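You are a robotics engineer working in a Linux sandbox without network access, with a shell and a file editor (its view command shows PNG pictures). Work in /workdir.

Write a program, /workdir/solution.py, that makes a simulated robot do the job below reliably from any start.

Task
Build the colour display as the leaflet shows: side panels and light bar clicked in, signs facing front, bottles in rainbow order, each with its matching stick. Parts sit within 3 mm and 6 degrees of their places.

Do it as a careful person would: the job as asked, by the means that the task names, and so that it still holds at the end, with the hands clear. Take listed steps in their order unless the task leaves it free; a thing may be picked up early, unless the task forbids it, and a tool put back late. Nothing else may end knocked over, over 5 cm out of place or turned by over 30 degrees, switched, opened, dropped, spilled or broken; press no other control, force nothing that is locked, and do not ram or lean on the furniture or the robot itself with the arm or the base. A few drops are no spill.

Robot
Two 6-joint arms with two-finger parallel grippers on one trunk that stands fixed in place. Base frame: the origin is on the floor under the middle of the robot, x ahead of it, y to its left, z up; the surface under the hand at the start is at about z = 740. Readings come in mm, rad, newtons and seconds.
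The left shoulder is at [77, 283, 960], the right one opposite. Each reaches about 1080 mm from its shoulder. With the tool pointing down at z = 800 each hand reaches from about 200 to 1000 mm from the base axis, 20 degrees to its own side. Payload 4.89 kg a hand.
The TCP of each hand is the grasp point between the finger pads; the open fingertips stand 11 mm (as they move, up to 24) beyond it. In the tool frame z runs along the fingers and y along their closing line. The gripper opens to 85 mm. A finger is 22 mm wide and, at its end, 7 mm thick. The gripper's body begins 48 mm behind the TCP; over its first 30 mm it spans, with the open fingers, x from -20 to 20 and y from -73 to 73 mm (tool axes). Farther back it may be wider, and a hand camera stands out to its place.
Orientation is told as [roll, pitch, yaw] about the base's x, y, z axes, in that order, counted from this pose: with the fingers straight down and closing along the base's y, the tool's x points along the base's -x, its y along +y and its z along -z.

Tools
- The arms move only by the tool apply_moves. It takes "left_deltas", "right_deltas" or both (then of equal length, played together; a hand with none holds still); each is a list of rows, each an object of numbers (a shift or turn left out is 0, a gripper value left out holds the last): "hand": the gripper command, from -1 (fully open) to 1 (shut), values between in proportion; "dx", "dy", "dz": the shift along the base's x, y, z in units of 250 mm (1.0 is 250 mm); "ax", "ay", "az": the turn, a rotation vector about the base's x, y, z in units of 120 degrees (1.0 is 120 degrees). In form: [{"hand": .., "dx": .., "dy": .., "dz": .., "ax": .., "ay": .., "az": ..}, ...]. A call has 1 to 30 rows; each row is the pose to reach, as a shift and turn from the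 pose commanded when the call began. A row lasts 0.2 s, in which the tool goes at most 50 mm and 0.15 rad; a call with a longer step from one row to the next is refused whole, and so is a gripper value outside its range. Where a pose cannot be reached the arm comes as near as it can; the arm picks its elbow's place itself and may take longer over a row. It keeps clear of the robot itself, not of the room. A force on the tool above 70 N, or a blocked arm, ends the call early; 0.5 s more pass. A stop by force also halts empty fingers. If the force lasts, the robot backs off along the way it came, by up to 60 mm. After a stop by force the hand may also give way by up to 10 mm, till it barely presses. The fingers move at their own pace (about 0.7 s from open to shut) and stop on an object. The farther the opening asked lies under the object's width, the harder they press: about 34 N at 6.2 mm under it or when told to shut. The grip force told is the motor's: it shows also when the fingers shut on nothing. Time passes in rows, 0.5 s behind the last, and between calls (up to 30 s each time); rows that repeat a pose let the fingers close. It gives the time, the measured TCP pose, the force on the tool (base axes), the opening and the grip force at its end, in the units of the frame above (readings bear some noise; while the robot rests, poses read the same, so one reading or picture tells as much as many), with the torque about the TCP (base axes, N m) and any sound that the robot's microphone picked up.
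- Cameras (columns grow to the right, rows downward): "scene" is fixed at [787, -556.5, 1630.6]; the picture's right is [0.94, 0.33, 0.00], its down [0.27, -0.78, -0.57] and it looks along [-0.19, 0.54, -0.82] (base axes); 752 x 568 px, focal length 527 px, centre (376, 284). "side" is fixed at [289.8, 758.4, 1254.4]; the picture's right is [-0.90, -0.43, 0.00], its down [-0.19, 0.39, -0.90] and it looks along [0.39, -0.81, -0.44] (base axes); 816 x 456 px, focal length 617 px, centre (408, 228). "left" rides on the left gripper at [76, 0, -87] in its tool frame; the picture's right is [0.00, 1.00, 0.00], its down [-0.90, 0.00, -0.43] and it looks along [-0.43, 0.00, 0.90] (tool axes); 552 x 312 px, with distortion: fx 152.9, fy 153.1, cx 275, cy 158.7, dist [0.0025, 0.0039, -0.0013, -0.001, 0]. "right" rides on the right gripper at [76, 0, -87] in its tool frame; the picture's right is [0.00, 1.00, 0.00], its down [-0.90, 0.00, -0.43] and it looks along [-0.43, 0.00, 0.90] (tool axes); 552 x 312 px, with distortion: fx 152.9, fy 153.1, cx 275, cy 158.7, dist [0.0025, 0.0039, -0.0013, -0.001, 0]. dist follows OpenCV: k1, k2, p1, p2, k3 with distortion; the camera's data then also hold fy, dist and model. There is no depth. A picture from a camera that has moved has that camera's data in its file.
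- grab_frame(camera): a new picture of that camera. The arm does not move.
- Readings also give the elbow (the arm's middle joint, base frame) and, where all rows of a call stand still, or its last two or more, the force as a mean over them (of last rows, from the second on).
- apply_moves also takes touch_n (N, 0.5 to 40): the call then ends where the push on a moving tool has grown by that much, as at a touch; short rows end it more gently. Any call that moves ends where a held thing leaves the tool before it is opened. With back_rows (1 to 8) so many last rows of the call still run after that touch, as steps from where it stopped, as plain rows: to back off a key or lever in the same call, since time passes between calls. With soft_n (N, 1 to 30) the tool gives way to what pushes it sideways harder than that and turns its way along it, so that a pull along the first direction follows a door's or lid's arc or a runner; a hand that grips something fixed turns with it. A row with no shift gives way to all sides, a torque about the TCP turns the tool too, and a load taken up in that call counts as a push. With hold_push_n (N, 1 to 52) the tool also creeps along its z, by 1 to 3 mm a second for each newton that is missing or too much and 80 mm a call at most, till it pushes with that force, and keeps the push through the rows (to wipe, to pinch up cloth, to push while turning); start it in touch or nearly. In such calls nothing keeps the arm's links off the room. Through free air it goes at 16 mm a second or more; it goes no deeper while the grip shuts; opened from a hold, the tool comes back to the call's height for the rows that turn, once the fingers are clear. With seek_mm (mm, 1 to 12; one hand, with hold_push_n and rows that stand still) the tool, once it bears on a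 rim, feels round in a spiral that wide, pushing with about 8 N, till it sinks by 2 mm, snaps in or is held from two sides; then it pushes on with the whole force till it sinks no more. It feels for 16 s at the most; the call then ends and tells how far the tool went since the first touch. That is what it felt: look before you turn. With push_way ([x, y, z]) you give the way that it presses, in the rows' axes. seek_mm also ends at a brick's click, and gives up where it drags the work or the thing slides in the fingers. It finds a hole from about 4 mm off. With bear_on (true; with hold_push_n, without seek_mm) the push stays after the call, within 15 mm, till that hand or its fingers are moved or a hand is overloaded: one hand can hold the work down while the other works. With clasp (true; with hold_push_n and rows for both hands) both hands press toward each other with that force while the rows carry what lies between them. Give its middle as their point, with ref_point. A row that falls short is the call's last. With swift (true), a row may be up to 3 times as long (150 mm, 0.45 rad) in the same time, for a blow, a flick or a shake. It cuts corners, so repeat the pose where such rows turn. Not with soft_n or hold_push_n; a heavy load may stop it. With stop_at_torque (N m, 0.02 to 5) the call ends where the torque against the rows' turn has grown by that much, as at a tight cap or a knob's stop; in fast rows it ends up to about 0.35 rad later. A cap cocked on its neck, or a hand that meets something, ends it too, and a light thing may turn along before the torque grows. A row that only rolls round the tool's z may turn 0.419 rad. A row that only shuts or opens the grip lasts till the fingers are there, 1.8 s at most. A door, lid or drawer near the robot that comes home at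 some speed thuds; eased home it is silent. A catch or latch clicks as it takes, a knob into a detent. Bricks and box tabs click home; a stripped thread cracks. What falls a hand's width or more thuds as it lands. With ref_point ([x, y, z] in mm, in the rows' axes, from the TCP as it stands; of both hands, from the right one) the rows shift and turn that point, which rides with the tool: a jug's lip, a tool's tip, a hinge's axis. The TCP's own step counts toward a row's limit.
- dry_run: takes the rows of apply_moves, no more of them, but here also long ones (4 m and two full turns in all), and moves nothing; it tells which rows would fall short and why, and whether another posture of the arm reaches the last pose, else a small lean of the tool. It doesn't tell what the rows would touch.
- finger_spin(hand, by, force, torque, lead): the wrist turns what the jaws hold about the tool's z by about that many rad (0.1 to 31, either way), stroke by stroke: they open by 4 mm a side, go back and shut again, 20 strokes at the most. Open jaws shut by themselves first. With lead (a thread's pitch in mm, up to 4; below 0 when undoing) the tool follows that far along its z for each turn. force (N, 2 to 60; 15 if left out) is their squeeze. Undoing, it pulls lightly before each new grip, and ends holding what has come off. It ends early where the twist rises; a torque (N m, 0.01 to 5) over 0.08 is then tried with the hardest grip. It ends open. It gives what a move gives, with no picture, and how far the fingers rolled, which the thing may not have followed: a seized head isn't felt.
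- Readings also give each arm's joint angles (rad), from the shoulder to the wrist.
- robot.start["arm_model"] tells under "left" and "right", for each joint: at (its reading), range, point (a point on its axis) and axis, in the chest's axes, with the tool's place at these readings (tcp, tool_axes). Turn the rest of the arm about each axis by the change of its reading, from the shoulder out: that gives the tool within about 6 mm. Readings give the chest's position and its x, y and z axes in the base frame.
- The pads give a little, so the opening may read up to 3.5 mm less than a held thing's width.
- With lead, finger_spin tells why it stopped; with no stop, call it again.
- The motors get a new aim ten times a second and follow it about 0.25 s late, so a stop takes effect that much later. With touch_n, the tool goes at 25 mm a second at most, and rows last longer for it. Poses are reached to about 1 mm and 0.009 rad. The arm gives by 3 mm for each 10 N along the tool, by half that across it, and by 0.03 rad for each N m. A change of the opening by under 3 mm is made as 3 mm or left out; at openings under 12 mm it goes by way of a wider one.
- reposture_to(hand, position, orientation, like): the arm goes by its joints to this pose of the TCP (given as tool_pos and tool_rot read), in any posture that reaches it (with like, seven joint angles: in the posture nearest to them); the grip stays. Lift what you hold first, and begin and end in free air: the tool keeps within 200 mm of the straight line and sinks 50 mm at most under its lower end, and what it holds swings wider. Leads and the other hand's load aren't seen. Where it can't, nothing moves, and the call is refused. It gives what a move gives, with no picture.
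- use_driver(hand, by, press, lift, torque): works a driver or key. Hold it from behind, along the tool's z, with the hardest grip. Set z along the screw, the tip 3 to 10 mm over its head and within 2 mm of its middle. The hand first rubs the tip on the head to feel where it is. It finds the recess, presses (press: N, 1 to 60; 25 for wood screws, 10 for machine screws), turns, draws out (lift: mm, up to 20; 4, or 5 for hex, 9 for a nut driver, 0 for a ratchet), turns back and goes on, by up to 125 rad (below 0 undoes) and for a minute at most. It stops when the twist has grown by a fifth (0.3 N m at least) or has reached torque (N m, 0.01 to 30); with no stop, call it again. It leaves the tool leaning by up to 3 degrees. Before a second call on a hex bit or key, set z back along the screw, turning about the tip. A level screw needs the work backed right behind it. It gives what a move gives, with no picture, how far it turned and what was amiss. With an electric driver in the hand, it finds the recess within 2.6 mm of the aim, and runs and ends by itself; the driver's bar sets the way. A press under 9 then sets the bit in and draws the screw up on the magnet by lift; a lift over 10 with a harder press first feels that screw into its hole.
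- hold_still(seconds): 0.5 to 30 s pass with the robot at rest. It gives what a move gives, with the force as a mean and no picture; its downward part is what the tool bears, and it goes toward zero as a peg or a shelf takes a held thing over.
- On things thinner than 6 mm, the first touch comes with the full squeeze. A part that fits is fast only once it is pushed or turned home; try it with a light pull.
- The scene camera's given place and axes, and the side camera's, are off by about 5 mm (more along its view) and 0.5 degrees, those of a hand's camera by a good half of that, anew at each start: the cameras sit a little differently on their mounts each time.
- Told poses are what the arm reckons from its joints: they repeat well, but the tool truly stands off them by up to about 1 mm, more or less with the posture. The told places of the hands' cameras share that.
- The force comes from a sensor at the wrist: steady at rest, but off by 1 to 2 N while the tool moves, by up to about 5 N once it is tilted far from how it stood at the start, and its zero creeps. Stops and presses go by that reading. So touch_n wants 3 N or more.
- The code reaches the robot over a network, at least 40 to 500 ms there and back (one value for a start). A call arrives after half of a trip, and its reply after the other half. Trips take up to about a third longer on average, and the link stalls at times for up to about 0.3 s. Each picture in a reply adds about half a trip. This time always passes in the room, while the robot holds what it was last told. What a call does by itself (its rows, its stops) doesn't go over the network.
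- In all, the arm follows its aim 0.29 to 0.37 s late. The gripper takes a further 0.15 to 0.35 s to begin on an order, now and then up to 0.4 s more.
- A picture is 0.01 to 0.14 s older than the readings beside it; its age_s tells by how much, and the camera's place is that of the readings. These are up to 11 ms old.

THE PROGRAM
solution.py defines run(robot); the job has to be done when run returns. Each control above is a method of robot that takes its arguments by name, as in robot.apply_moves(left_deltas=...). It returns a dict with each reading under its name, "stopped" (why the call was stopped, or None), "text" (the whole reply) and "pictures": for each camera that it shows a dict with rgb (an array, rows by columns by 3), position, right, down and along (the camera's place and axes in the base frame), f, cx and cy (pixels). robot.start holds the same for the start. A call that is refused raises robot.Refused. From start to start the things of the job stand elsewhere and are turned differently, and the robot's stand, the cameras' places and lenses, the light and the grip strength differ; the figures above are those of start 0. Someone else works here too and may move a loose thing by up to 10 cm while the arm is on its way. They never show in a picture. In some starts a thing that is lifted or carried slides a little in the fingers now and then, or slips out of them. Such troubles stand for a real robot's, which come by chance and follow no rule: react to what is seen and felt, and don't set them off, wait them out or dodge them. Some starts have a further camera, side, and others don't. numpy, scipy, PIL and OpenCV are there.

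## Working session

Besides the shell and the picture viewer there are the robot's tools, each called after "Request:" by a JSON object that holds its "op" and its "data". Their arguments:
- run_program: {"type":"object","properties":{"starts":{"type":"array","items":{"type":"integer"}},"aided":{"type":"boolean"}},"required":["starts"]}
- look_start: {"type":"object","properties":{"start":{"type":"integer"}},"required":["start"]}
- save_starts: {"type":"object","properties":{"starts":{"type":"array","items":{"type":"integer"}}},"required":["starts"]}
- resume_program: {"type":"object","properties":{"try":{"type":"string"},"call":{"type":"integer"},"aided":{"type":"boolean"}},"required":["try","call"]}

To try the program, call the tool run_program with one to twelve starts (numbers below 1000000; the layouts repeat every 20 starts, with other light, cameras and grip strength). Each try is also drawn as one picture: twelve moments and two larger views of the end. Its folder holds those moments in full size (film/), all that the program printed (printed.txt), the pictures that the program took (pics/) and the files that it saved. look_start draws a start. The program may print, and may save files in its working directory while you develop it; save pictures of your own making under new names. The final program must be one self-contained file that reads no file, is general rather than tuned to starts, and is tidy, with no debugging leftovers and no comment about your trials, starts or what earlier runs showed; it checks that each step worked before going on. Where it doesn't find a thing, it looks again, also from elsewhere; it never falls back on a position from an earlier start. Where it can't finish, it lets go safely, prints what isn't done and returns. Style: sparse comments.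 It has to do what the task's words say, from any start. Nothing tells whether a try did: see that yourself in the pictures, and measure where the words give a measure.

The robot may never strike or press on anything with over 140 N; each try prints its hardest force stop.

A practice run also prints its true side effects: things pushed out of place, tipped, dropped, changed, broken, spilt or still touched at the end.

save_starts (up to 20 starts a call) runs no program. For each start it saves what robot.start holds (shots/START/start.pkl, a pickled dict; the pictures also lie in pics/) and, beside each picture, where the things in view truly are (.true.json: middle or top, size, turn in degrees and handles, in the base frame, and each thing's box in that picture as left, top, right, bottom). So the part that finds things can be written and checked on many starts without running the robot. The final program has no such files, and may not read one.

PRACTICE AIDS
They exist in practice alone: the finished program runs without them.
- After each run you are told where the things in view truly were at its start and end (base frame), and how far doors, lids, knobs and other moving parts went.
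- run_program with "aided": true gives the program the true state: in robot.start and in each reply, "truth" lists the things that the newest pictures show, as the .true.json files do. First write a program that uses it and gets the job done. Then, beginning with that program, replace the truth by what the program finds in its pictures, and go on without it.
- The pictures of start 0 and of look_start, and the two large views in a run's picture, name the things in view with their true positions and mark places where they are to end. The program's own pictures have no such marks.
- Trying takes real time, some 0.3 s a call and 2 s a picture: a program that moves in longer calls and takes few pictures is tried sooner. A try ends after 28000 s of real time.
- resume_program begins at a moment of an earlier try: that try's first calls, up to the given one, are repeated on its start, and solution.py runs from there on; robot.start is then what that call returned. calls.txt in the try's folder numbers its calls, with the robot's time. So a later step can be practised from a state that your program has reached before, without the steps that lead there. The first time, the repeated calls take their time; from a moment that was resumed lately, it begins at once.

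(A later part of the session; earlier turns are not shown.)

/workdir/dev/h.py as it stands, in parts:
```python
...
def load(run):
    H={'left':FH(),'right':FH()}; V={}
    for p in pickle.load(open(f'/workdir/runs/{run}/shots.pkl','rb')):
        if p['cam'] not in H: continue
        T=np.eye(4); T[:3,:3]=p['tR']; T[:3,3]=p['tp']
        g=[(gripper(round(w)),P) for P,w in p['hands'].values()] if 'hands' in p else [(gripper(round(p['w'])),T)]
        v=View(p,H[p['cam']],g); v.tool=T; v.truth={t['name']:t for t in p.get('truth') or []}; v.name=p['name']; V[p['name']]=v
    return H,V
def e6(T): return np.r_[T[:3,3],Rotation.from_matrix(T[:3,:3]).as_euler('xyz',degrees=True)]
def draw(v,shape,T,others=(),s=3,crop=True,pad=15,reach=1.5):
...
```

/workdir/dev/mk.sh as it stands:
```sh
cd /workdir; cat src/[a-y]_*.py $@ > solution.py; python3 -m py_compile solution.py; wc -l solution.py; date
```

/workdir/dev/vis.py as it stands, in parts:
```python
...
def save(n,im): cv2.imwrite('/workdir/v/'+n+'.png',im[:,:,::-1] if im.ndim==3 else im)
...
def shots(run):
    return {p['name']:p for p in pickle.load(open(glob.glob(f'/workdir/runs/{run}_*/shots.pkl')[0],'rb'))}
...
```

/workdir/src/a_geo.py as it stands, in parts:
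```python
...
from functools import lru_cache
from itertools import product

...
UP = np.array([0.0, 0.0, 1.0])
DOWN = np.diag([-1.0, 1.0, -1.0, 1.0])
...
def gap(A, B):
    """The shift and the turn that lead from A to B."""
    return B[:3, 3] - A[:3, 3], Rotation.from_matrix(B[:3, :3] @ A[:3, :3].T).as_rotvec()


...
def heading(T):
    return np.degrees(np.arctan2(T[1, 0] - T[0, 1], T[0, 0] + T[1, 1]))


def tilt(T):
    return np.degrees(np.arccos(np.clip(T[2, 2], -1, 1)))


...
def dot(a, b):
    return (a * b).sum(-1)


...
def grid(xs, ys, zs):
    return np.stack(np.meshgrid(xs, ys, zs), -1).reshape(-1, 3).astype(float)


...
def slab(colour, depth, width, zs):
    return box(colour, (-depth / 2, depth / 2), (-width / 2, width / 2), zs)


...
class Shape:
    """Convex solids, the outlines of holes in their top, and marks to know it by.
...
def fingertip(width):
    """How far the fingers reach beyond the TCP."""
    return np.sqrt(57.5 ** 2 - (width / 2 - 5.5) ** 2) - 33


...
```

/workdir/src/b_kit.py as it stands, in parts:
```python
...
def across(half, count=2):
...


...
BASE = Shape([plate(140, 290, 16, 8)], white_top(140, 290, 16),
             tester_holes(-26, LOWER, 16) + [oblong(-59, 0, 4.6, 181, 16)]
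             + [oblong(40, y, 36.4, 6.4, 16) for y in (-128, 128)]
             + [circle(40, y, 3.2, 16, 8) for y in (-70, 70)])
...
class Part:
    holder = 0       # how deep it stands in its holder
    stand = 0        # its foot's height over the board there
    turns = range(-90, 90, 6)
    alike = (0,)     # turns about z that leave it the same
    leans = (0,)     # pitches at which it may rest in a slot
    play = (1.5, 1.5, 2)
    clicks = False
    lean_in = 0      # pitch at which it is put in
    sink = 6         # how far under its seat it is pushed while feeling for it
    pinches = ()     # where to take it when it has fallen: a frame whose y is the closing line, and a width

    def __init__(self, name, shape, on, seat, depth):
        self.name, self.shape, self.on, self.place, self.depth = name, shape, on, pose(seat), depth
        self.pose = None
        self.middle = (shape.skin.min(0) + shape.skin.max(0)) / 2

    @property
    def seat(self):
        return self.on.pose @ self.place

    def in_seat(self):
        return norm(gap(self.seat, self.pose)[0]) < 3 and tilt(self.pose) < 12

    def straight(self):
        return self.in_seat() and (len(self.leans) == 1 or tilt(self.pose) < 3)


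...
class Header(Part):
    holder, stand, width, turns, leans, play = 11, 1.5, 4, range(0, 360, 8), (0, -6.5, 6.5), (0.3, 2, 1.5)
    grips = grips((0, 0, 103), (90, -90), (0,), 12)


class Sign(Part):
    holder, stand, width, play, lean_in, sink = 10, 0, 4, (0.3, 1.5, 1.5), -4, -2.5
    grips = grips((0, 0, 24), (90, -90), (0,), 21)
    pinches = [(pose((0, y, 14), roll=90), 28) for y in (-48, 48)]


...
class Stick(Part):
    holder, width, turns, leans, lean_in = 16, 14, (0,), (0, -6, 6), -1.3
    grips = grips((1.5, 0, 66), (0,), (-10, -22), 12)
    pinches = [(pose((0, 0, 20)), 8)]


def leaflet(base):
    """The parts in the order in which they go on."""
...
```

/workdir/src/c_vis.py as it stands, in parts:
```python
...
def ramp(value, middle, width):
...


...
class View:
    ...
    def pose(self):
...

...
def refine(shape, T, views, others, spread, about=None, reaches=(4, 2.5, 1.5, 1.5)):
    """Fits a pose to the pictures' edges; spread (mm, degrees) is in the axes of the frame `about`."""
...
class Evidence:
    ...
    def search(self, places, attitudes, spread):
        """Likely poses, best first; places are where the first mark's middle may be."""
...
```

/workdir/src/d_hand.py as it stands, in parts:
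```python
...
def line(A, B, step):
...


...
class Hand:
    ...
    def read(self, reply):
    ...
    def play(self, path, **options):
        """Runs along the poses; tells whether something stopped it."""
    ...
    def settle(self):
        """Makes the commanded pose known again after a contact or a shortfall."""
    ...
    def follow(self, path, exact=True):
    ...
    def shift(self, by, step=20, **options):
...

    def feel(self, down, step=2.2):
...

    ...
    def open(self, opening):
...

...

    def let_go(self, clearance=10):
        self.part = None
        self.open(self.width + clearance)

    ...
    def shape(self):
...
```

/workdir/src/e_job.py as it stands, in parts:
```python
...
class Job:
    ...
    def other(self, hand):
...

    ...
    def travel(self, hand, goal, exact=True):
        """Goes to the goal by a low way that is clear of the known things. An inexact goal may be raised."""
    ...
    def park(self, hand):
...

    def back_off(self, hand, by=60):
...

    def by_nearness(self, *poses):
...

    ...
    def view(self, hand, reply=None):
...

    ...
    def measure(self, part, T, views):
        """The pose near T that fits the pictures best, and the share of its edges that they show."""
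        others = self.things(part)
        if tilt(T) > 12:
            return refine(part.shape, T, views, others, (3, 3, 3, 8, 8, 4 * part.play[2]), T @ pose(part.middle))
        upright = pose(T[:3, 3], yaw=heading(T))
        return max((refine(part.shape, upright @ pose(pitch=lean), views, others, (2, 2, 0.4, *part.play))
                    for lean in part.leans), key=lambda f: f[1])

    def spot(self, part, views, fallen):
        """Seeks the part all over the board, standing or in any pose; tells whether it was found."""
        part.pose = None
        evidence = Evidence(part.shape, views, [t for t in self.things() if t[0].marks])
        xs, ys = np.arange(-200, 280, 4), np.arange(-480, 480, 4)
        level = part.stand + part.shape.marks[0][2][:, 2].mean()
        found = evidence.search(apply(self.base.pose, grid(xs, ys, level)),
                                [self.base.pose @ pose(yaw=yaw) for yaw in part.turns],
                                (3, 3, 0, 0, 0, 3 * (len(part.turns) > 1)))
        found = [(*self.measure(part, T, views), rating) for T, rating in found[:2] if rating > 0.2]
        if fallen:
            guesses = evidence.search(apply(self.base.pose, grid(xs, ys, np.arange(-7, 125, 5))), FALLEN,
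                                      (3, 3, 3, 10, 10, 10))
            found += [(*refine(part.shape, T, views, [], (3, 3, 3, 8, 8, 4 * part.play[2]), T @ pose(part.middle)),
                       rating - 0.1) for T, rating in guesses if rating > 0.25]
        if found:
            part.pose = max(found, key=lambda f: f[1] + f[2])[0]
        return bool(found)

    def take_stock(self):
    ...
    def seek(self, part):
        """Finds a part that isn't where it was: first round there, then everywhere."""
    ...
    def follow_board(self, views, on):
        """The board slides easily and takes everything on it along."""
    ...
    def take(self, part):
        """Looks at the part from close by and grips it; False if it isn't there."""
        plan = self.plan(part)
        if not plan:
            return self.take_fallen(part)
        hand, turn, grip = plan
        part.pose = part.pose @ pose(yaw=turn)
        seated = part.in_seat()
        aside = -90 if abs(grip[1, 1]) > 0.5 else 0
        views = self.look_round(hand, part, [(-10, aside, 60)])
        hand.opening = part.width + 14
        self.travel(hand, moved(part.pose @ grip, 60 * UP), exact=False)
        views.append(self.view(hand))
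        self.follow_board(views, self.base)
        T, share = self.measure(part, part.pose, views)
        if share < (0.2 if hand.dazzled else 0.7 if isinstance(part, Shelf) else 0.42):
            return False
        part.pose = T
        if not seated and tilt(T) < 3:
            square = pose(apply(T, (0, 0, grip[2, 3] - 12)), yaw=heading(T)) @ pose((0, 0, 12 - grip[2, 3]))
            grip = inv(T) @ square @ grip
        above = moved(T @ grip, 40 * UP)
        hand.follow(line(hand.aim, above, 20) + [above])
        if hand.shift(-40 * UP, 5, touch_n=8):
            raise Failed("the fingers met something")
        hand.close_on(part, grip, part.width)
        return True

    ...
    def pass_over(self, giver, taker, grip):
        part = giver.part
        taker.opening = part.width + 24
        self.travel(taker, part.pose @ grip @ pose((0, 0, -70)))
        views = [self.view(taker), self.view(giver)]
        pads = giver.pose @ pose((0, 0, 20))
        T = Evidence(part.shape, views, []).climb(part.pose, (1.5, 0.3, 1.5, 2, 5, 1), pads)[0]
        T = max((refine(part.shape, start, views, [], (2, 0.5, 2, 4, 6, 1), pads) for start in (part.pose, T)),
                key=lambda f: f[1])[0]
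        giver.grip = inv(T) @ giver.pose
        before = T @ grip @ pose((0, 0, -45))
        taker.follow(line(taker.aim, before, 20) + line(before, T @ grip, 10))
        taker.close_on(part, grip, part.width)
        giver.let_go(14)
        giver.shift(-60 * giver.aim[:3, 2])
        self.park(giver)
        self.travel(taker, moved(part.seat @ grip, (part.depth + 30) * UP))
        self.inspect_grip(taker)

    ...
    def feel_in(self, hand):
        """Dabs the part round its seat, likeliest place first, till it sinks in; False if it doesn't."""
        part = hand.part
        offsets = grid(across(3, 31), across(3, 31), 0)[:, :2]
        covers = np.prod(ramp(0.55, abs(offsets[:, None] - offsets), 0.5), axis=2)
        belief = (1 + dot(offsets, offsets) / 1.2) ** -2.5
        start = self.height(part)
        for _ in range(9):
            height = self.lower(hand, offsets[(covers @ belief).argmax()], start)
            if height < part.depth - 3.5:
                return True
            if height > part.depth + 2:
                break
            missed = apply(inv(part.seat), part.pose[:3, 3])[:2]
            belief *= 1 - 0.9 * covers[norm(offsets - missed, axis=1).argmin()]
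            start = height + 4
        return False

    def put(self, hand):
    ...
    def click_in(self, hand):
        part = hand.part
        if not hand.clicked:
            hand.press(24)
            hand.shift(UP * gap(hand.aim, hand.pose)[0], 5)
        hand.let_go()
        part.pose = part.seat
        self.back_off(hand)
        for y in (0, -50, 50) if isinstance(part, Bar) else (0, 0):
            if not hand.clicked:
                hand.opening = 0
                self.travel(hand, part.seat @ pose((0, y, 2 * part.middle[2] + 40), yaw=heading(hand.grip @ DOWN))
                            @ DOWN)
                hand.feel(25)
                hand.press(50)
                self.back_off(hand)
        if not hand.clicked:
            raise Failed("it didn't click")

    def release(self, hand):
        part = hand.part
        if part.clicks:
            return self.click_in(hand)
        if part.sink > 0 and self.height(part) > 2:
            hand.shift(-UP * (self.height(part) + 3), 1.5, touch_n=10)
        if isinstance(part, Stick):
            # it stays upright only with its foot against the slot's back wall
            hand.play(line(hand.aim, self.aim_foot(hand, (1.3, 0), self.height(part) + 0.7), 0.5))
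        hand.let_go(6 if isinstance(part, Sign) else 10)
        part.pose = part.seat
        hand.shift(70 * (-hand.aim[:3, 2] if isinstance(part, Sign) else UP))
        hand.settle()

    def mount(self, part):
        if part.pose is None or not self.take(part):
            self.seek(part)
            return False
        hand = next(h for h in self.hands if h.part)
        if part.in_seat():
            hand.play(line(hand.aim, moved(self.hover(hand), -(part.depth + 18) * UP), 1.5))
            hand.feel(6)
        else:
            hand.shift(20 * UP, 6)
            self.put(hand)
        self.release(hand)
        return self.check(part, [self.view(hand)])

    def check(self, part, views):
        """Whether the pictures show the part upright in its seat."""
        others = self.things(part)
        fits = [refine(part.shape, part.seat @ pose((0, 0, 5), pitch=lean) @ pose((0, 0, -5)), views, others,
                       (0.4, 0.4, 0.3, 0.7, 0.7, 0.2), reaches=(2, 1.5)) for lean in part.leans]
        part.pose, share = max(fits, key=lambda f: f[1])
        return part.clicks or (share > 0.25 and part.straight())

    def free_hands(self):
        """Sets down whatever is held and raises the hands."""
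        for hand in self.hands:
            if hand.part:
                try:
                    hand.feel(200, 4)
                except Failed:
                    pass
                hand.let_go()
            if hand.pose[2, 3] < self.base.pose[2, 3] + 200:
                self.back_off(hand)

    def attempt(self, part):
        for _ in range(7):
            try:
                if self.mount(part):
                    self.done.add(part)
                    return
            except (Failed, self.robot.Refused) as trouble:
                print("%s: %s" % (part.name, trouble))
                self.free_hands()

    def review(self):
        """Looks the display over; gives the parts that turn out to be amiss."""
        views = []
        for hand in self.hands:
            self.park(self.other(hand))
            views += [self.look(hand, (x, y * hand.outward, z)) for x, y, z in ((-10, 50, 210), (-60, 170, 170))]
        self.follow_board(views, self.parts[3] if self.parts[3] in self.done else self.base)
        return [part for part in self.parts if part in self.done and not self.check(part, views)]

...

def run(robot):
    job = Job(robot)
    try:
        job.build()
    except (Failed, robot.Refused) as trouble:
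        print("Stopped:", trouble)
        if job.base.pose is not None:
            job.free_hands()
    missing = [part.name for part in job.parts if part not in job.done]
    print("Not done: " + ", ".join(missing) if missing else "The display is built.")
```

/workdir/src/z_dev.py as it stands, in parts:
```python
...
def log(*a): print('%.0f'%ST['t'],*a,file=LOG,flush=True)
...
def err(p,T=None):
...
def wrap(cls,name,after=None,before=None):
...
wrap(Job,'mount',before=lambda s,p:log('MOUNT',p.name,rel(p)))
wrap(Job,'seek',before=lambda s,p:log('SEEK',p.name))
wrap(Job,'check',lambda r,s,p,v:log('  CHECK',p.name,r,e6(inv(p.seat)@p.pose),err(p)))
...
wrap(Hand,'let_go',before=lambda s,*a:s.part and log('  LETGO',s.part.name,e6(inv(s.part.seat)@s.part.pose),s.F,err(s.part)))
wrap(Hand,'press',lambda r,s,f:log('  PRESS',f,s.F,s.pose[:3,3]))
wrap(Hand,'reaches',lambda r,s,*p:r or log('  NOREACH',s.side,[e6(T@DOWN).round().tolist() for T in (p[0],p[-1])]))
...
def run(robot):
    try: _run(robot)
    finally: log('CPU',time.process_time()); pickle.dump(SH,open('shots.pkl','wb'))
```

```bash
cd /workdir && cat >> dev/h.py <<'EOF'
def load2(run):
    S=pickle.load(open(f'/workdir/runs/{run}/shots.pkl','rb')); H,V=load(run)
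    for k,(m,b) in S[-1]['mounts'].items(): H[k].mount,H[k].balance=m,b
    for p in S: V[p['name']].poses=p['poses']; V[p['name']].t=p['t']; V[p['name']].cam=p['cam']
    return V
_b=Part('base',BASE,None,(0,0,0),0); PARTS={p.name:p for p in [_b]+leaflet(_b)}
def things(v,without=None): return [(PARTS[n].shape,T) for n,T in v.poses.items() if n!=without and T is not None]
EOF
grep -n -A14 -e '513 MOUNT' -e '775 MOUNT' -e '846 MOUNT' -e '450 MOUNT' runs/014_start4/log.txt | grep -v DAB | cut -c1-150; grep -v -e '    fit' -e '    search' -e SPOT runs/014_start4/log.txt | awk '$1>915 && $1<1100' | grep -v 'CHECK.*True' | cut -c1-170
```

```text
219:450 MOUNT red stick [29.9 49.3 79.3  0.3  5.2  0.1]
220-456     fit follow_board white [58, 59] [ 0.2  0.  -0.  -0.   0.   0. ] 0.94
221-456     fit measure red [58, 59] [-0.  -0.6  0.1  0.2  5.   0.3] 0.64
222-456     fit measure red [58, 59] [ 2.3 -0.1 -0.1 -0.2 -1.7  0. ] 0.25
223-456     fit measure red [58, 59] [-1.5 -0.3 -0.1  0.5  0.5  0.6] 0.65
224-460 TROUBLE <run_path>.Failed: the fingers met something ['attempt', 'mount', 'take']
225-463 MOUNT red stick [28.4 49.  79.4  0.6  6.5  0.7]
226-468     fit follow_board white [60, 61] [-0.1  0.2 -0.  -0.   0.   0. ] 0.95
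227-468     fit measure red [60, 61] [ 2.7  0.3  0.2  1.2  4.3 -0.6] 0.67
228-468     fit measure red [60, 61] [ 2.9  0.8 -0.   1.1 -0.7  0.3] 0.23
229-468     fit measure red [60, 61] [ 0.   0.   0.   1.   1.1 -0.4] 0.61
230-474   GRIP right red stick 13.9 [-0.1 -0.4  0.7] [ -0.6   0.   77.8   0.  -10.    0. ] ERR [-0.4  0.3  0.7] tilt 6/4.5
231-479   LETGO red stick [ 1.1 -0.2  1.2 -0.  -1.1  0.1] [-0.8  0.   0.1] ERR [-0.5 -0.3 -0.2] tilt 1/1.0
232-483     fit check red [62] [ 0.  -0.1 -0.   0.   0.1 -0. ] 0.57
233-483     fit check red [62] [-0.1 -0.1 -0.  -0.1 -0.5  0. ] 0.29
--
252:513 MOUNT yellow stick [ -68.1 -194.7    0.2    0.     0.6    0.7]
253-521     fit follow_board white [67, 68] [ 0.3 -0.1 -0.1  0.  -0.  -0. ] 0.99
254-521     fit measure yellow [67, 68] [ 0.5  0.1 -0.3  0.5  1.1  0.2] 0.69
255-521     fit measure yellow [67, 68] [ 3.3 -0.2 -0.3  0.2  3.3  0.4] 0.65
256-521     fit measure yellow [67, 68] [-1.   0.5 -0.5  0.9 -3.2  0.8] 0.71
257-526   GRIP right yellow stick 13.9 [ 0.1 -0.2  0.8] [ -1.2   0.2  77.8  -1.  -12.8   0.2] ERR [-0.1  0.6 -0.1] tilt 1/2.9
258-531     fit follow_board white [69] [-0.4  0.2  0.   0.   0.   0. ] 0.99
259-531     fit follow_board white [69] [ 0.6 -0.1 -0.3 -0.   0.   0.2] 0.96
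260-531     fit put yellow [69] [-0.8 -0.1 -0.3 -0.   0.1 -0. ] 0.62
264-544   MOVED orange tester stick [ 3.  0. -1.] -90.0 6
--
355:775 MOUNT purple stick [ -18.  -309.2    0.3    0.5    0.5    0.7]
356-782     fit follow_board white [98, 99] [-0.3 -0.3  0.  -0.  -0.   0. ] 0.95
357-782     fit measure purple [98, 99] [-0.5 -1.1 -0.6 -0.7  1.  -0. ] 0.79
358-782     fit measure purple [98, 99] [ 1.5 -1.  -0.4 -0.6  5.   0.1] 0.78
359-782     fit measure purple [98, 99] [-3.  -1.  -0.7 -0.6 -2.6 -0.1] 0.86
360-788   GRIP right purple stick 13.9 [-0.4 -0.3  0.2] [ -0.6   0.   77.8   0.  -10.    0. ] ERR [-1.5 -0.6 -0.6] tilt 1/3.5
361-794     fit follow_board white [100] [-0.1  0.1 -0.1 -0.  -0.   0. ] 0.97
362-794     fit put purple [100] [ 0.2 -0.  -0.  -0.1 -0.2 -0. ] 0.74
--
386:846 MOUNT pink stick [ -68.6 -240.5    0.2    0.2    1.2   -0.9]
387-853     fit follow_board white [105, 106] [ 0.3  0.  -0.3  0.   0.   0.1] 0.98
388-853     fit measure pink [105, 106] [ 0.6 -0.5 -0.3 -0.3  0.1 -0.1] 0.65
389-853     fit measure pink [105, 106] [ 2.3 -0.8 -0.2 -0.7  4.2  0.3] 0.65
390-853     fit measure pink [105, 106] [-1.4  0.2 -0.5  0.6 -3.4  1.2] 0.69
391-859   GRIP right pink stick 13.9 [-0.5 -0.7  0.4] [ -1.1   0.1  77.8  -0.7 -12.6   0.1] ERR [-0.7  0.6  0.1] tilt 1/2.7
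392-863     fit follow_board white [107] [-0.5  0.1  0.   0.  -0.  -0. ] 0.97
393-863     fit put pink [107] [ 0.2 -0.1 -0.1 -0.1 -0.3 -0. ] 0.72
397-876   LETGO pink stick [ 0.2 -0.1  0.9 -0.1 -1.   0.1] [-2.6 -0.3 -0.4] ERR [0.2 0.5 0.2] tilt 1/1.0
398-880     fit check pink [108] [ 0.1 -0.1  0.   0.   0.5 -0. ] 0.87
399-880     fit check pink [108] [ 0.2 -0.1  0.   0.   0.7  0. ] 0.61
400-880     fit check pink [108] [-0.6 -0.1 -0.3  0.1 -2.   0. ] 0.66
917   DAB front sign [ 0.4 -0.6] [ 0.7 -0.2  8.2 -0.2 -4.2 -0.1] [-0.2  0.   0.2] 
919   DAB front sign [-0.4 -0.8] [-0.1 -0.4  8.3 -0.3 -4.3 -0.1] [ 0.1 -0.5  0.1] 
922   DAB front sign [-0.2  1. ] [-0.3  0.8  8.1 -0.2 -3.9 -0.1] [ 0.1 -0.9 -0.6] 
924   DAB front sign [-1.  -0.4] [-0.4  0.1  7.9 -0.2 -3.9 -0.1] [0.2 0.2 0.2] 
927   DAB front sign [-0.8 -0.8] [-0.6 -0.4  8.3 -0.2 -3.9 -0.1] [0.  0.7 0.5] 
940   INSPECT front sign [ 0.5  0.9 45.7  0.4 -0.2 90. ] 
946   DAB front sign [0. 0.] [-0.1  0.3  7.2 -0.2 -4.  -0. ] [-0.1 -0.8 -0.5] 
949   DAB front sign [ 0.2 -0.4] [-0.   0.2  2.8 -0.2 -4.   0. ] [ 0.4 -0.6  0. ] 
949   LETGO front sign [-0.   0.2  2.8 -0.2 -4.   0. ] [ 0.4 -0.6  0. ] 
950   MOVED blue tester stick [3. 0. 0.] -90.0 6
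977   CHECK red stick False [-0.6 -0.4  0.3  0.   5.6  0. ] ERR [-0.2  0.6  0.3] tilt 6/5.7
977   CHECK orange stick False [-0.7 -0.5  0.5  0.2  5.7 -0. ] ERR [-0.   0.4  0.7] tilt 6/5.8
977   CHECK blue stick False [-0.2  0.  -0.2 -0.1  5.8 -0. ] ERR [ 0.2  0.6 -0. ] tilt 6/5.8
977 MOUNT red stick [30.5 48.8 79.1 -0.1  5.7  0.1]
991   GRIP right red stick 13.9 [-0.5 -1.   0.7] [ -0.6   0.   77.8   0.  -10.    0. ] ERR [-0.9 -0.4  0.4] tilt 6/6.2
993   MOVED yellow tester stick [ 2.  1. -1.] -90.0 6
996   LETGO red stick [ 0.7 -0.3  0.9 -0.1 -1.1 -0. ] [-1.9 -0.6  0.6] ERR [-0.3 -0.3  0.2] tilt 0/1.0
1000 MOUNT orange stick [ 30.5 -21.2  79.5   0.1   5.8   0. ]
1010 TROUBLE <run_path>.Failed: the fingers met something ['attempt', 'mount', 'take']
1012 MOUNT orange stick [ 29.  -22.   79.9  -0.9   6.9  -0.8]
1023   GRIP right orange stick 13.9 [ 0.3 -0.3  0.7] [ -3.    0.   77.1   0.  -22.    0. ] ERR [-0.4 -0.4  1.5] tilt 6/4.1
1028   LETGO orange stick [ 0.9 -0.2  1.9 -0.1 -1.3 -0.2] [-0.2 -1.1 -0.1] ERR [-0.   0.   0.5] tilt 1/1.2
1029   MOVED orange tester stick [ 3. -1. -2.] -90.0 6
1032   CHECK orange stick False [-0.7  0.  -0.   0.4  5.5 -0. ] ERR [0.1 0.9 0.2] tilt 6/5.6
1032 MOUNT orange stick [ 30.5 -20.7  78.9   0.2   5.6   0. ]
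1042 TROUBLE <run_path>.Failed: the fingers met something ['attempt', 'mount', 'take']
1044 MOUNT orange stick [ 29.6 -20.7  79.3   0.2   6.2  -1.4]
1056   GRIP right orange stick 13.9 [ 0.1 -1.1  0.3] [ -3.    0.   77.1   0.  -22.    0. ] ERR [-0.6  0.7  0.7] tilt 6/5.5
1058   MOVED red tester stick [ 2.  0. -1.] -90.0 6
1061   LETGO orange stick [ 0.8  0.5  0.6 -0.  -1.2  0. ] [-1.3 -1.8 -0.8] ERR [-0.1  0.4 -0.7] tilt 0/1.1
1065 MOUNT blue stick [-26.2  14.    6.8  -0.1   5.8  -0. ]
1075 TROUBLE <run_path>.Failed: the fingers met something ['attempt', 'mount', 'take']
1078 MOUNT blue stick [-26.5  14.    6.4   0.1   6.2   0.9]
1088 TROUBLE <run_path>.Failed: the fingers met something ['attempt', 'mount', 'take']
1090 MOUNT blue stick [-26.8  14.1   6.2   0.    6.6   0.1]
```

```bash
cd /workdir && grep -n -E ' 10(7[0-9]|8[6-9])\.' runs/014_start4/calls.txt | cut -c1-200; awk '$1>=1065 && $1<1080' runs/014_start4/log.txt | cut -c1-170; cd dev; cat > t.py <<'EOF'
from h import *
V=load2('014_start4')
ims=[]
for n,ids in (('yellow stick',(67,68)),('purple stick',(98,99)),('pink stick',(105,106))):
    p=PARTS[n]; v=V[ids[0]]; T=v.poses[n]; T=pose(T[:3,3],yaw=heading(T))
    T,s=refine(p.shape,T,[V[i] for i in ids],things(v,n),(2,2,.4,1.5,1.5,2)); print(e6(inv(v.poses['base'])@T),s)
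    for i in ids: ims.append(draw(V[i],p.shape,T,things(v,n),s=6,pad=12))
    v=V[ids[1]+1]; ims.append(draw(v,p.shape,v.poses[n],things(v,n),s=6,pad=12))
H=max(i.shape[0] for i in ims)
rows=[np.hstack([np.pad(i,((0,H-i.shape[0]),(0,4),(0,0))) for i in ims[k*3:k*3+3]]) for k in range(3)]
W=max(r.shape[1] for r in rows)
save('a',np.vstack([np.pad(r,((0,4),(0,W-r.shape[1]),(0,0))) for r in rows]))
EOF
python3 t.py; grep -n "def " vis.py
```

```text
624:624 1071.1 s apply_moves
625:625 1071.3 s grab_frame
626:626 1072.9 s apply_moves
627:627 1075.3 s apply_moves
628:628 1076.7 s apply_moves
629:629 1077.8 s reposture_to
630:630 1078.0 s dry_run
636:636 1088.1 s apply_moves
637:637 1089.5 s apply_moves
1065     fit check orange [132] [ 0.1  0.2  0.1 -0.2  0.2 -0. ] 0.74
1065     fit check orange [132] [ 0.3  0.1  0.1 -0.3  1.2 -0. ] 0.48
1065     fit check orange [132] [-0.1  0.3 -0.  -0.  -0.3 -0. ] 0.39
1065   CHECK orange stick True [ 0.1  0.2  0.1 -0.2  0.2 -0. ] ERR [-0.8  0.2 -0.3] tilt 0/0.5
1065 MOUNT blue stick [-26.2  14.    6.8  -0.1   5.8  -0. ]
1071     fit follow_board white [133, 134] [-0.1  0.1 -0.  -0.   0.   0. ] 0.95
1071     fit measure blue [133, 134] [ 0.6 -0.3 -0.2 -0.2  5.1  0.9] 0.89
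1071     fit measure blue [133, 134] [ 2.5  0.2 -0.   0.2 -2.1  0.3] 0.27
1071     fit measure blue [133, 134] [-0.3 -0.  -0.4  0.   0.2  0.9] 0.91
1075 TROUBLE <run_path>.Failed: the fingers met something ['attempt', 'mount', 'take']
1078 MOUNT blue stick [-26.5  14.    6.4   0.1   6.2   0.9]
[ -66.65 -194.88    0.02    0.23    0.24    0.52] 0.6211860593113477
[ -17.98 -311.09   -0.23   -1.05    0.57    0.69] 0.689874930075569
[ -66.38 -241.56    0.13   -0.77   -0.69   -0.93] 0.6158990371786289
2:def Kd(p):
4:def RC(p): return np.array([p['right'],p['down'],p['along']],float), np.array(p['position'],float)
5:def proj(p,X):
12:def ray(p,uv):
17:def onz(p,uv,z):
19:def tri(obs):
24:def plane(p,o,u,v,W,H,s):
29:def top(p,x0,x1,y0,y1,z,s=2,grid=0,O=(0,0)):
33:def marks(im,u0,us,v0,vs,s,grid):
44:def save(n,im): cv2.imwrite('/workdir/v/'+n+'.png',im[:,:,::-1] if im.ndim==3 else im)
45:def start(i): return pickle.load(open(f'/workdir/shots/{i}/start.pkl','rb'))
46:def shots(run):
48:def pic(path):
50:def tile(ims,n):
55:def up(im,s): return cv2.resize(im,None,fx=s,fy=s,interpolation=cv2.INTER_CUBIC)
```

View /workdir/v/a.png

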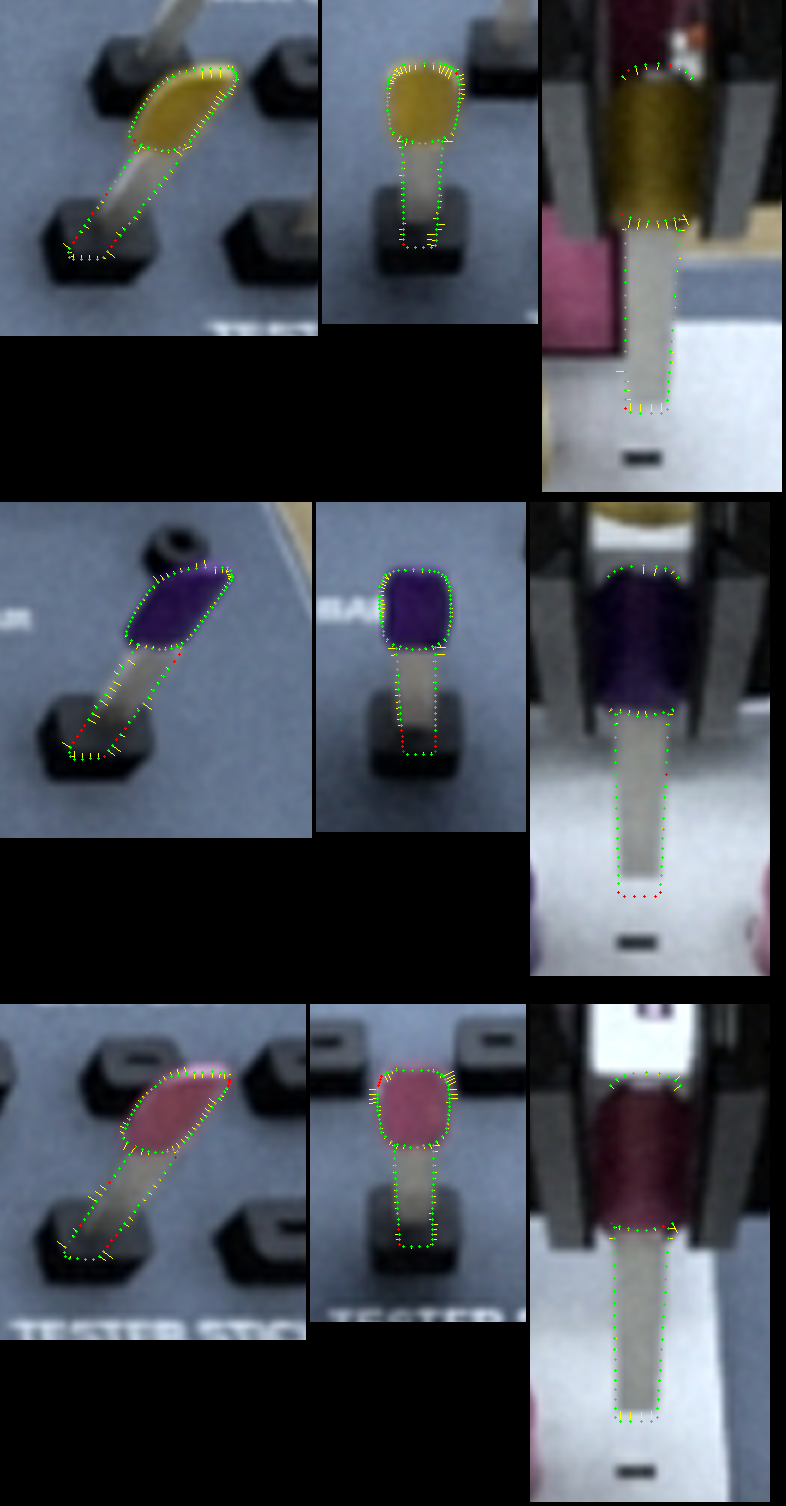

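```bash
cd /workdir/dev; cat > t.py <<'EOF'
from h import *
import re
STEM=Shape([slab('ivory',2.5,8,(0,45))])
for run in ('014_start3','014_start4'):
    V=load2(run); L=open(f'../runs/{run}/log.txt').read().split('\n')
    for k,l in enumerate(L):
        m=re.search(r'fit put (\w+) \[(\d+)\]',l)
        if not m or 'stick' not in L[k+1]+L[k+2]: continue
        n=m[1]+' stick'; v=V[int(m[2])]; T=v.poses[n]
        g=[x for x in L[:k] if 'GRIP' in x][-1]
        if n not in g: continue
        T2,s=refine(STEM,T,[v],[],(0.3,0.15,0.3,1,2.5,0.2),v.tool@pose((0,0,12)))
        print(run,n,'lean0',g.split('tilt')[1],e6(inv(T)@T2),'%.2f'%s)
        D=[]
        for x in L[k:]:
            if 'LETGO' in x or 'INSPECT' in x: break
            if 'DAB' in x: D.append(re.findall(r'\[(.*?)\]',x)[1].split()[:3])
        print('      ',' | '.join(' '.join(d) for d in D))
EOF
python3 t.py
```

```text
014_start3 red stick lean0  1/0.3 [ 1.96  0.13  0.03  0.12 -1.66  0.01] 0.70
       -0.4 0.1 -0.2
014_start3 orange stick lean0  1/0.9 [ 1.7   0.28  0.03  0.22 -1.43  0.02] 0.76
       0.6 -0. -0.2
014_start3 yellow stick lean0  1/2.6 [ 1.84 -0.29 -0.   -0.22 -1.58 -0.02] 0.71
       -0.2 -0.3 -0.6
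014_start3 green stick lean0  1/0.8 [ 0.11  0.56  0.04  0.46 -0.06  0.07] 0.81
       0.2 0.2 -0.9
014_start3 blue stick lean0  1/1.7 [ 1.6  -0.31 -0.   -0.27 -1.38 -0.05] 0.79
       0.8 0.2 -0.6
014_start3 purple stick lean0  1/0.5 [ 0.07  0.35  0.    0.36 -0.06  0.07] 0.80
       -0.7 -0. 9. | 0.7 -0.2 -0.
014_start3 pink stick lean0  1/3.1 [ 2.43 -0.34  0.   -0.29 -2.09 -0.05] 0.83
       -0.2 -0.2 8.1 | 0.1 0.3 8.1 | 1. -0.3 8.3 | -0.3 -0.4 8. | 0.6 0.4 8.1 | -0.7 0.1 -1.
014_start4 red stick lean0  1/1.1 [ 1.08  0.35 -0.01  0.27 -0.93  0.04] 0.64
       0.5 -0.1 -0.2
014_start4 orange stick lean0  1/1.4 [-0.37  1.    0.    0.82  0.3   0.15] 0.64
       0.3 0.3 -0.2
014_start4 yellow stick lean0  1/2.9 [ 2.32 -0.19  0.06 -0.17 -1.95 -0.  ] 0.72
       0. 0.5 9.2 | -0.3 -0.6 9.1 | 0.9 0.1 9.3 | -0.9 0.6 9.2 | 0.5 -0.7 9.2 | -0.2 -0.3 9.1 | 0.4 0.7 9. | -1.1 -0. 7.9 | 0.2 1.5 9.2
014_start4 green stick lean0  2/0.8 [ 1.62  0.21 -0.01  0.15 -1.39  0.01] 0.75
       0.6 0.7 -0.5
014_start4 blue stick lean0  1/0.3 [ 1.11  0.45 -0.04  0.35 -0.99  0.06] 0.80
       0.4 0.4 -0.6
014_start4 purple stick lean0  1/3.5 [ 4.03 -0.07  0.06 -0.09 -3.46 -0.01] 0.79
       -0.2 0.5 8.7 | 0.1 0.2 8.7 | -0.6 -0.1 8.8 | 0.4 -0.6 8.9 | 0.7 0.3 8.8 | -0.2 -0.2 8.6 | -0.5 -0.9 8.5 | 0.2 1.2 8.5 | -1.2 0.6 7.2
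014_start4 pink stick lean0  1/2.7 [ 2.18 -0.18  0.03 -0.17 -1.85 -0.01] 0.87
       0.4 0.6 9.4 | 0.4 -0.8 9.5 | -0. 0.4 0.4
```

```bash
cd /workdir && cat > dev/ed.py <<'EOF'
def ed(f,*pairs):
    p='/workdir/src/'+f; s=open(p).read()
    for a,b in zip(pairs[::2],pairs[1::2]):
        if isinstance(a,tuple):
            assert s.count(a[0])==1,(s.count(a[0]),a[0]); i=s.index(a[0]); j=s.index(a[1],i+1) if a[1] else len(s); s=s[:i]+b+s[j:]
        else:
            assert s.count(a)==1,(s.count(a),a); s=s.replace(a,b)
    open(p,'w').write(s)
EOF
cd dev; cat > t.py <<'EOF'
from ed import ed
ed('b_kit.py',
'''    pinches = ()     # where''','''    clearance = 10   # how much wider than it the fingers open to let go
    sweep = None     # to stand it upright: the fingertips' height and pitch, two openings, the strokes along x
    pinches = ()     # where''',
'''        return self.in_seat() and (len(self.leans) == 1 or tilt(self.pose) < 3)''','''        return self.in_seat() and (not self.sweep or tilt(self.pose) < 3.2)''',
'''    grips = grips((0, 0, 103), (90, -90), (0,), 12)
''','''    grips = grips((0, 0, 103), (90, -90), (0,), 12)
    sweep = (107, 0, 40, 40, (-18.3, 18.3, 0))
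''',
'''    holder, stand, width, play, lean_in, sink = 10, 0, 4, (0.3, 1.5, 1.5), -4, -2.5
    grips = grips((0, 0, 24), (90, -90), (0,), 21)''','''    holder, width, play, lean_in, sink, clearance = 10, 4, (0.3, 1.5, 1.5), -6, -3, 4
    grips = grips((0, 0, 24), (90, -90), (0,), 21.5)''',
'''    holder, width, turns, leans, lean_in = 16, 14, (0,), (0, -6, 6), -1.3
    grips = grips((1.5, 0, 66), (0,), (-10, -22), 12)
''','''    holder, width, turns, leans, clearance = 16, 14, (0,), (0, -6, 6), 7
    grips = grips((1.5, 0, 66), (0,), (-10, -22), 12)
    sweep = (69, -20, 28, 14, (-9.3, 5.7, 1.7))
''')
ed('d_hand.py','''    def let_go(self, clearance=10):
        self.part = None
        self.open(self.width + clearance)''','''    def let_go(self):
        part, self.part = self.part, None
        self.open(self.width + part.clearance)''')
ed('e_job.py',
('''        upright = pose(T[:3, 3], yaw=heading(T))''','''    def spot('''),'''        upright = pose(T[:3, 3], yaw=heading(T))
        fits = [refine(part.shape, upright @ pose(pitch=lean), views, others, (2, 2, 0.4, *part.play))
                for lean in part.leans]
        return max(fits, key=lambda f: f[1] + 0.15 * (f is fits[0]))

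''',
'''        seated = part.in_seat()
''','',
'''        if not seated and tilt(T) < 3:''','''        if tilt(T) < 3:''',
'''        giver.let_go(14)
''','''        giver.let_go()
        giver.open(giver.width + 6)
''',
'''        offsets = grid(across(3, 31), across(3, 31), 0)[:, :2]
        covers = np.prod(ramp(0.55, abs(offsets[:, None] - offsets), 0.5), axis=2)
        belief = (1 + dot(offsets, offsets) / 1.2) ** -2.5
''','''        offsets = grid(across(3, 31), across(3, 31), 0)[:, :2]
        covers = np.prod(ramp(0.55, abs(offsets[:, None] - offsets), 0.5), axis=2)
        doubt = 1.9 - 1.0 * abs(hand.grip[:2, 1])
        belief = (1 + norm(offsets / doubt, axis=1) ** 2) ** -2.5
''',
'''            if height < part.depth - 3.5:''','''            if height < part.depth - 3:''',
('''        if isinstance(part, Stick):
            # it stays''','''        part.pose = part.seat
        hand.shift(70'''),'''        hand.let_go()
''',
('''    def mount(self, part):''','''    def check('''),'''    def mount(self, part):
        if part.pose is None or not self.take(part):
            self.seek(part)
            return False
        hand = next(h for h in self.hands if h.part)
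        hand.shift(20 * UP, 6)
        self.put(hand)
        self.release(hand)
        return self.check(part, [self.view(hand)])

    def stand_up(self, part):
        """Sweeps a part that is loose in its slot upright, against the slot's wall, without gripping it."""
        height, pitch, wide, narrow, strokes = part.sweep
        hand = self.by_nearness(part.seat)[0]
        self.park(self.other(hand))

        def at(x, rise=0):
            tips = part.seat @ pose((x, 0, height + rise), pitch=pitch)
            return tips @ pose(yaw=-90 * hand.outward) @ DOWN @ pose((0, 0, -fingertip(narrow)))

        for swept in range(3):
            hand.opening = wide
            self.travel(hand, at(0.5, 32))
            views = [self.view(hand)]
            self.follow_board(views, part.on)
            if swept and self.check(part, views) and part.straight():
                return
            hand.follow([at(0.5, 20)] * 2)
            if not hand.feel(20, 4):
                hand.open(narrow)
                for x in strokes:
                    hand.play(line(hand.aim, at(x), 1.5) + [at(x)], touch_n=4)
            self.back_off(hand, 29)

''',
'''        """Whether the pictures show the part upright in its seat."""''','''        """Whether the pictures show the part in its seat."""''',
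'''(share > 0.25 and part.straight())''','''(share > 0.25 and part.in_seat())''',
('''    def attempt(self, part):''','''    def review('''),'''    def attempt(self, action, part, tries):
        for _ in range(tries):
            try:
                if action(part) is not False:
                    return True
            except (Failed, self.robot.Refused) as trouble:
                print("%s: %s" % (part.name, trouble))
                self.free_hands()
        return False

''',
('''        return [part for part in self.parts if part in self.done and not self.check''','''def run('''),'''        self.done = {part for part in self.done if self.check(part, views)}

    def assemble(self):
        for _, step in groupby(self.parts, lambda p: (type(p), p.on)):
            step = [part for part in step if part not in self.done]
            for part in step:
                needs = self.parts[:2] if isinstance(part, Shelf) else [part.on]
                if self.done.issuperset(set(needs) - {self.base}) and self.attempt(self.mount, part, 7):
                    self.done.add(part)
            if step and isinstance(step[0], Stick):
                for part in self.parts:
                    if part in self.done and part.sweep and part.on is step[0].on:
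                        self.attempt(self.stand_up, part, 2)

    def build(self):
        for hand in self.hands:
            hand.settle()
        self.take_stock()
        for _ in range(3):
            self.assemble()
            for part in self.parts:
                if part in self.done and not part.straight():
                    self.attempt(self.stand_up, part, 2)
            self.review()
            if not self.amiss():
                break
        for hand in self.hands:
            self.park(hand)

    def amiss(self):
        return [part.name for part in self.parts if not (part in self.done and part.straight())]


''',
'''        """Looks the display over; gives the parts that turn out to be amiss."""
''','''        """Looks the display over and strikes off the parts that turn out not to be in their seats."""
''',
'''    missing = [part.name for part in job.parts if part not in job.done]
''','''    missing = job.amiss()
''',
'''        return self.check(part, [self.view(hand)])''','''        return bool(self.check(part, [self.view(hand)]))''')
ed('a_geo.py','from itertools import product','from itertools import groupby, product')
ed('z_dev.py',"wrap(Job,'seek',","wrap(Job,'stand_up',before=lambda s,p:log('SWEEP',p.name,err(p)))\nwrap(Job,'seek',",
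"wrap(Hand,'press',","wrap(Hand,'play',lambda r,s,p,**k:r and not s.part and log('  STOP',s.side,s.F,gap(p[-1],s.pose)[0]))\nwrap(Hand,'press',",
"    finally: log('CPU',time.process_time());","    finally: log('END',{k.replace(' tester',''):t['tilt'] for k,t in ST['truth'].items() if t['tilt']>1}); log('CPU',time.process_time());")
EOF
python3 t.py; cd ..; bash dev/mk.sh src/z_dev.py
cat > dev/sum.py <<'EOF'
import sys,re,glob
for d in sorted(glob.glob('/workdir/runs/%s*'%sys.argv[1])):
    print('==',d.split('/')[-1]); dabs={}; tg={}
    for l in open(d+'/log.txt'):
        l=l.rstrip(); w=l.split()
        if len(w)<2: continue
        k=w[1]
        if k=='DAB': n=' '.join(l.split('[')[0].split()[2:]); dabs[n]=dabs.get(n,0)+1
        if k in('CAL','TROUBLE','SEEK','INSPECT','NOREACH','OFF','END','STOP') or (k=='CHECK' and ' False ' in l) or (k=='SAYS' and 'snap' not in l) or (k=='SPOT' and (' False ' in l or int(w[0])>150)): print(re.sub(r' +',' ',l.replace('<run_path>.',''))[:170])
    print('dabs',{k:v for k,v in dabs.items() if v>1})
EOF
```

```text
1316 solution.py
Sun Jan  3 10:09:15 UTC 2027
```

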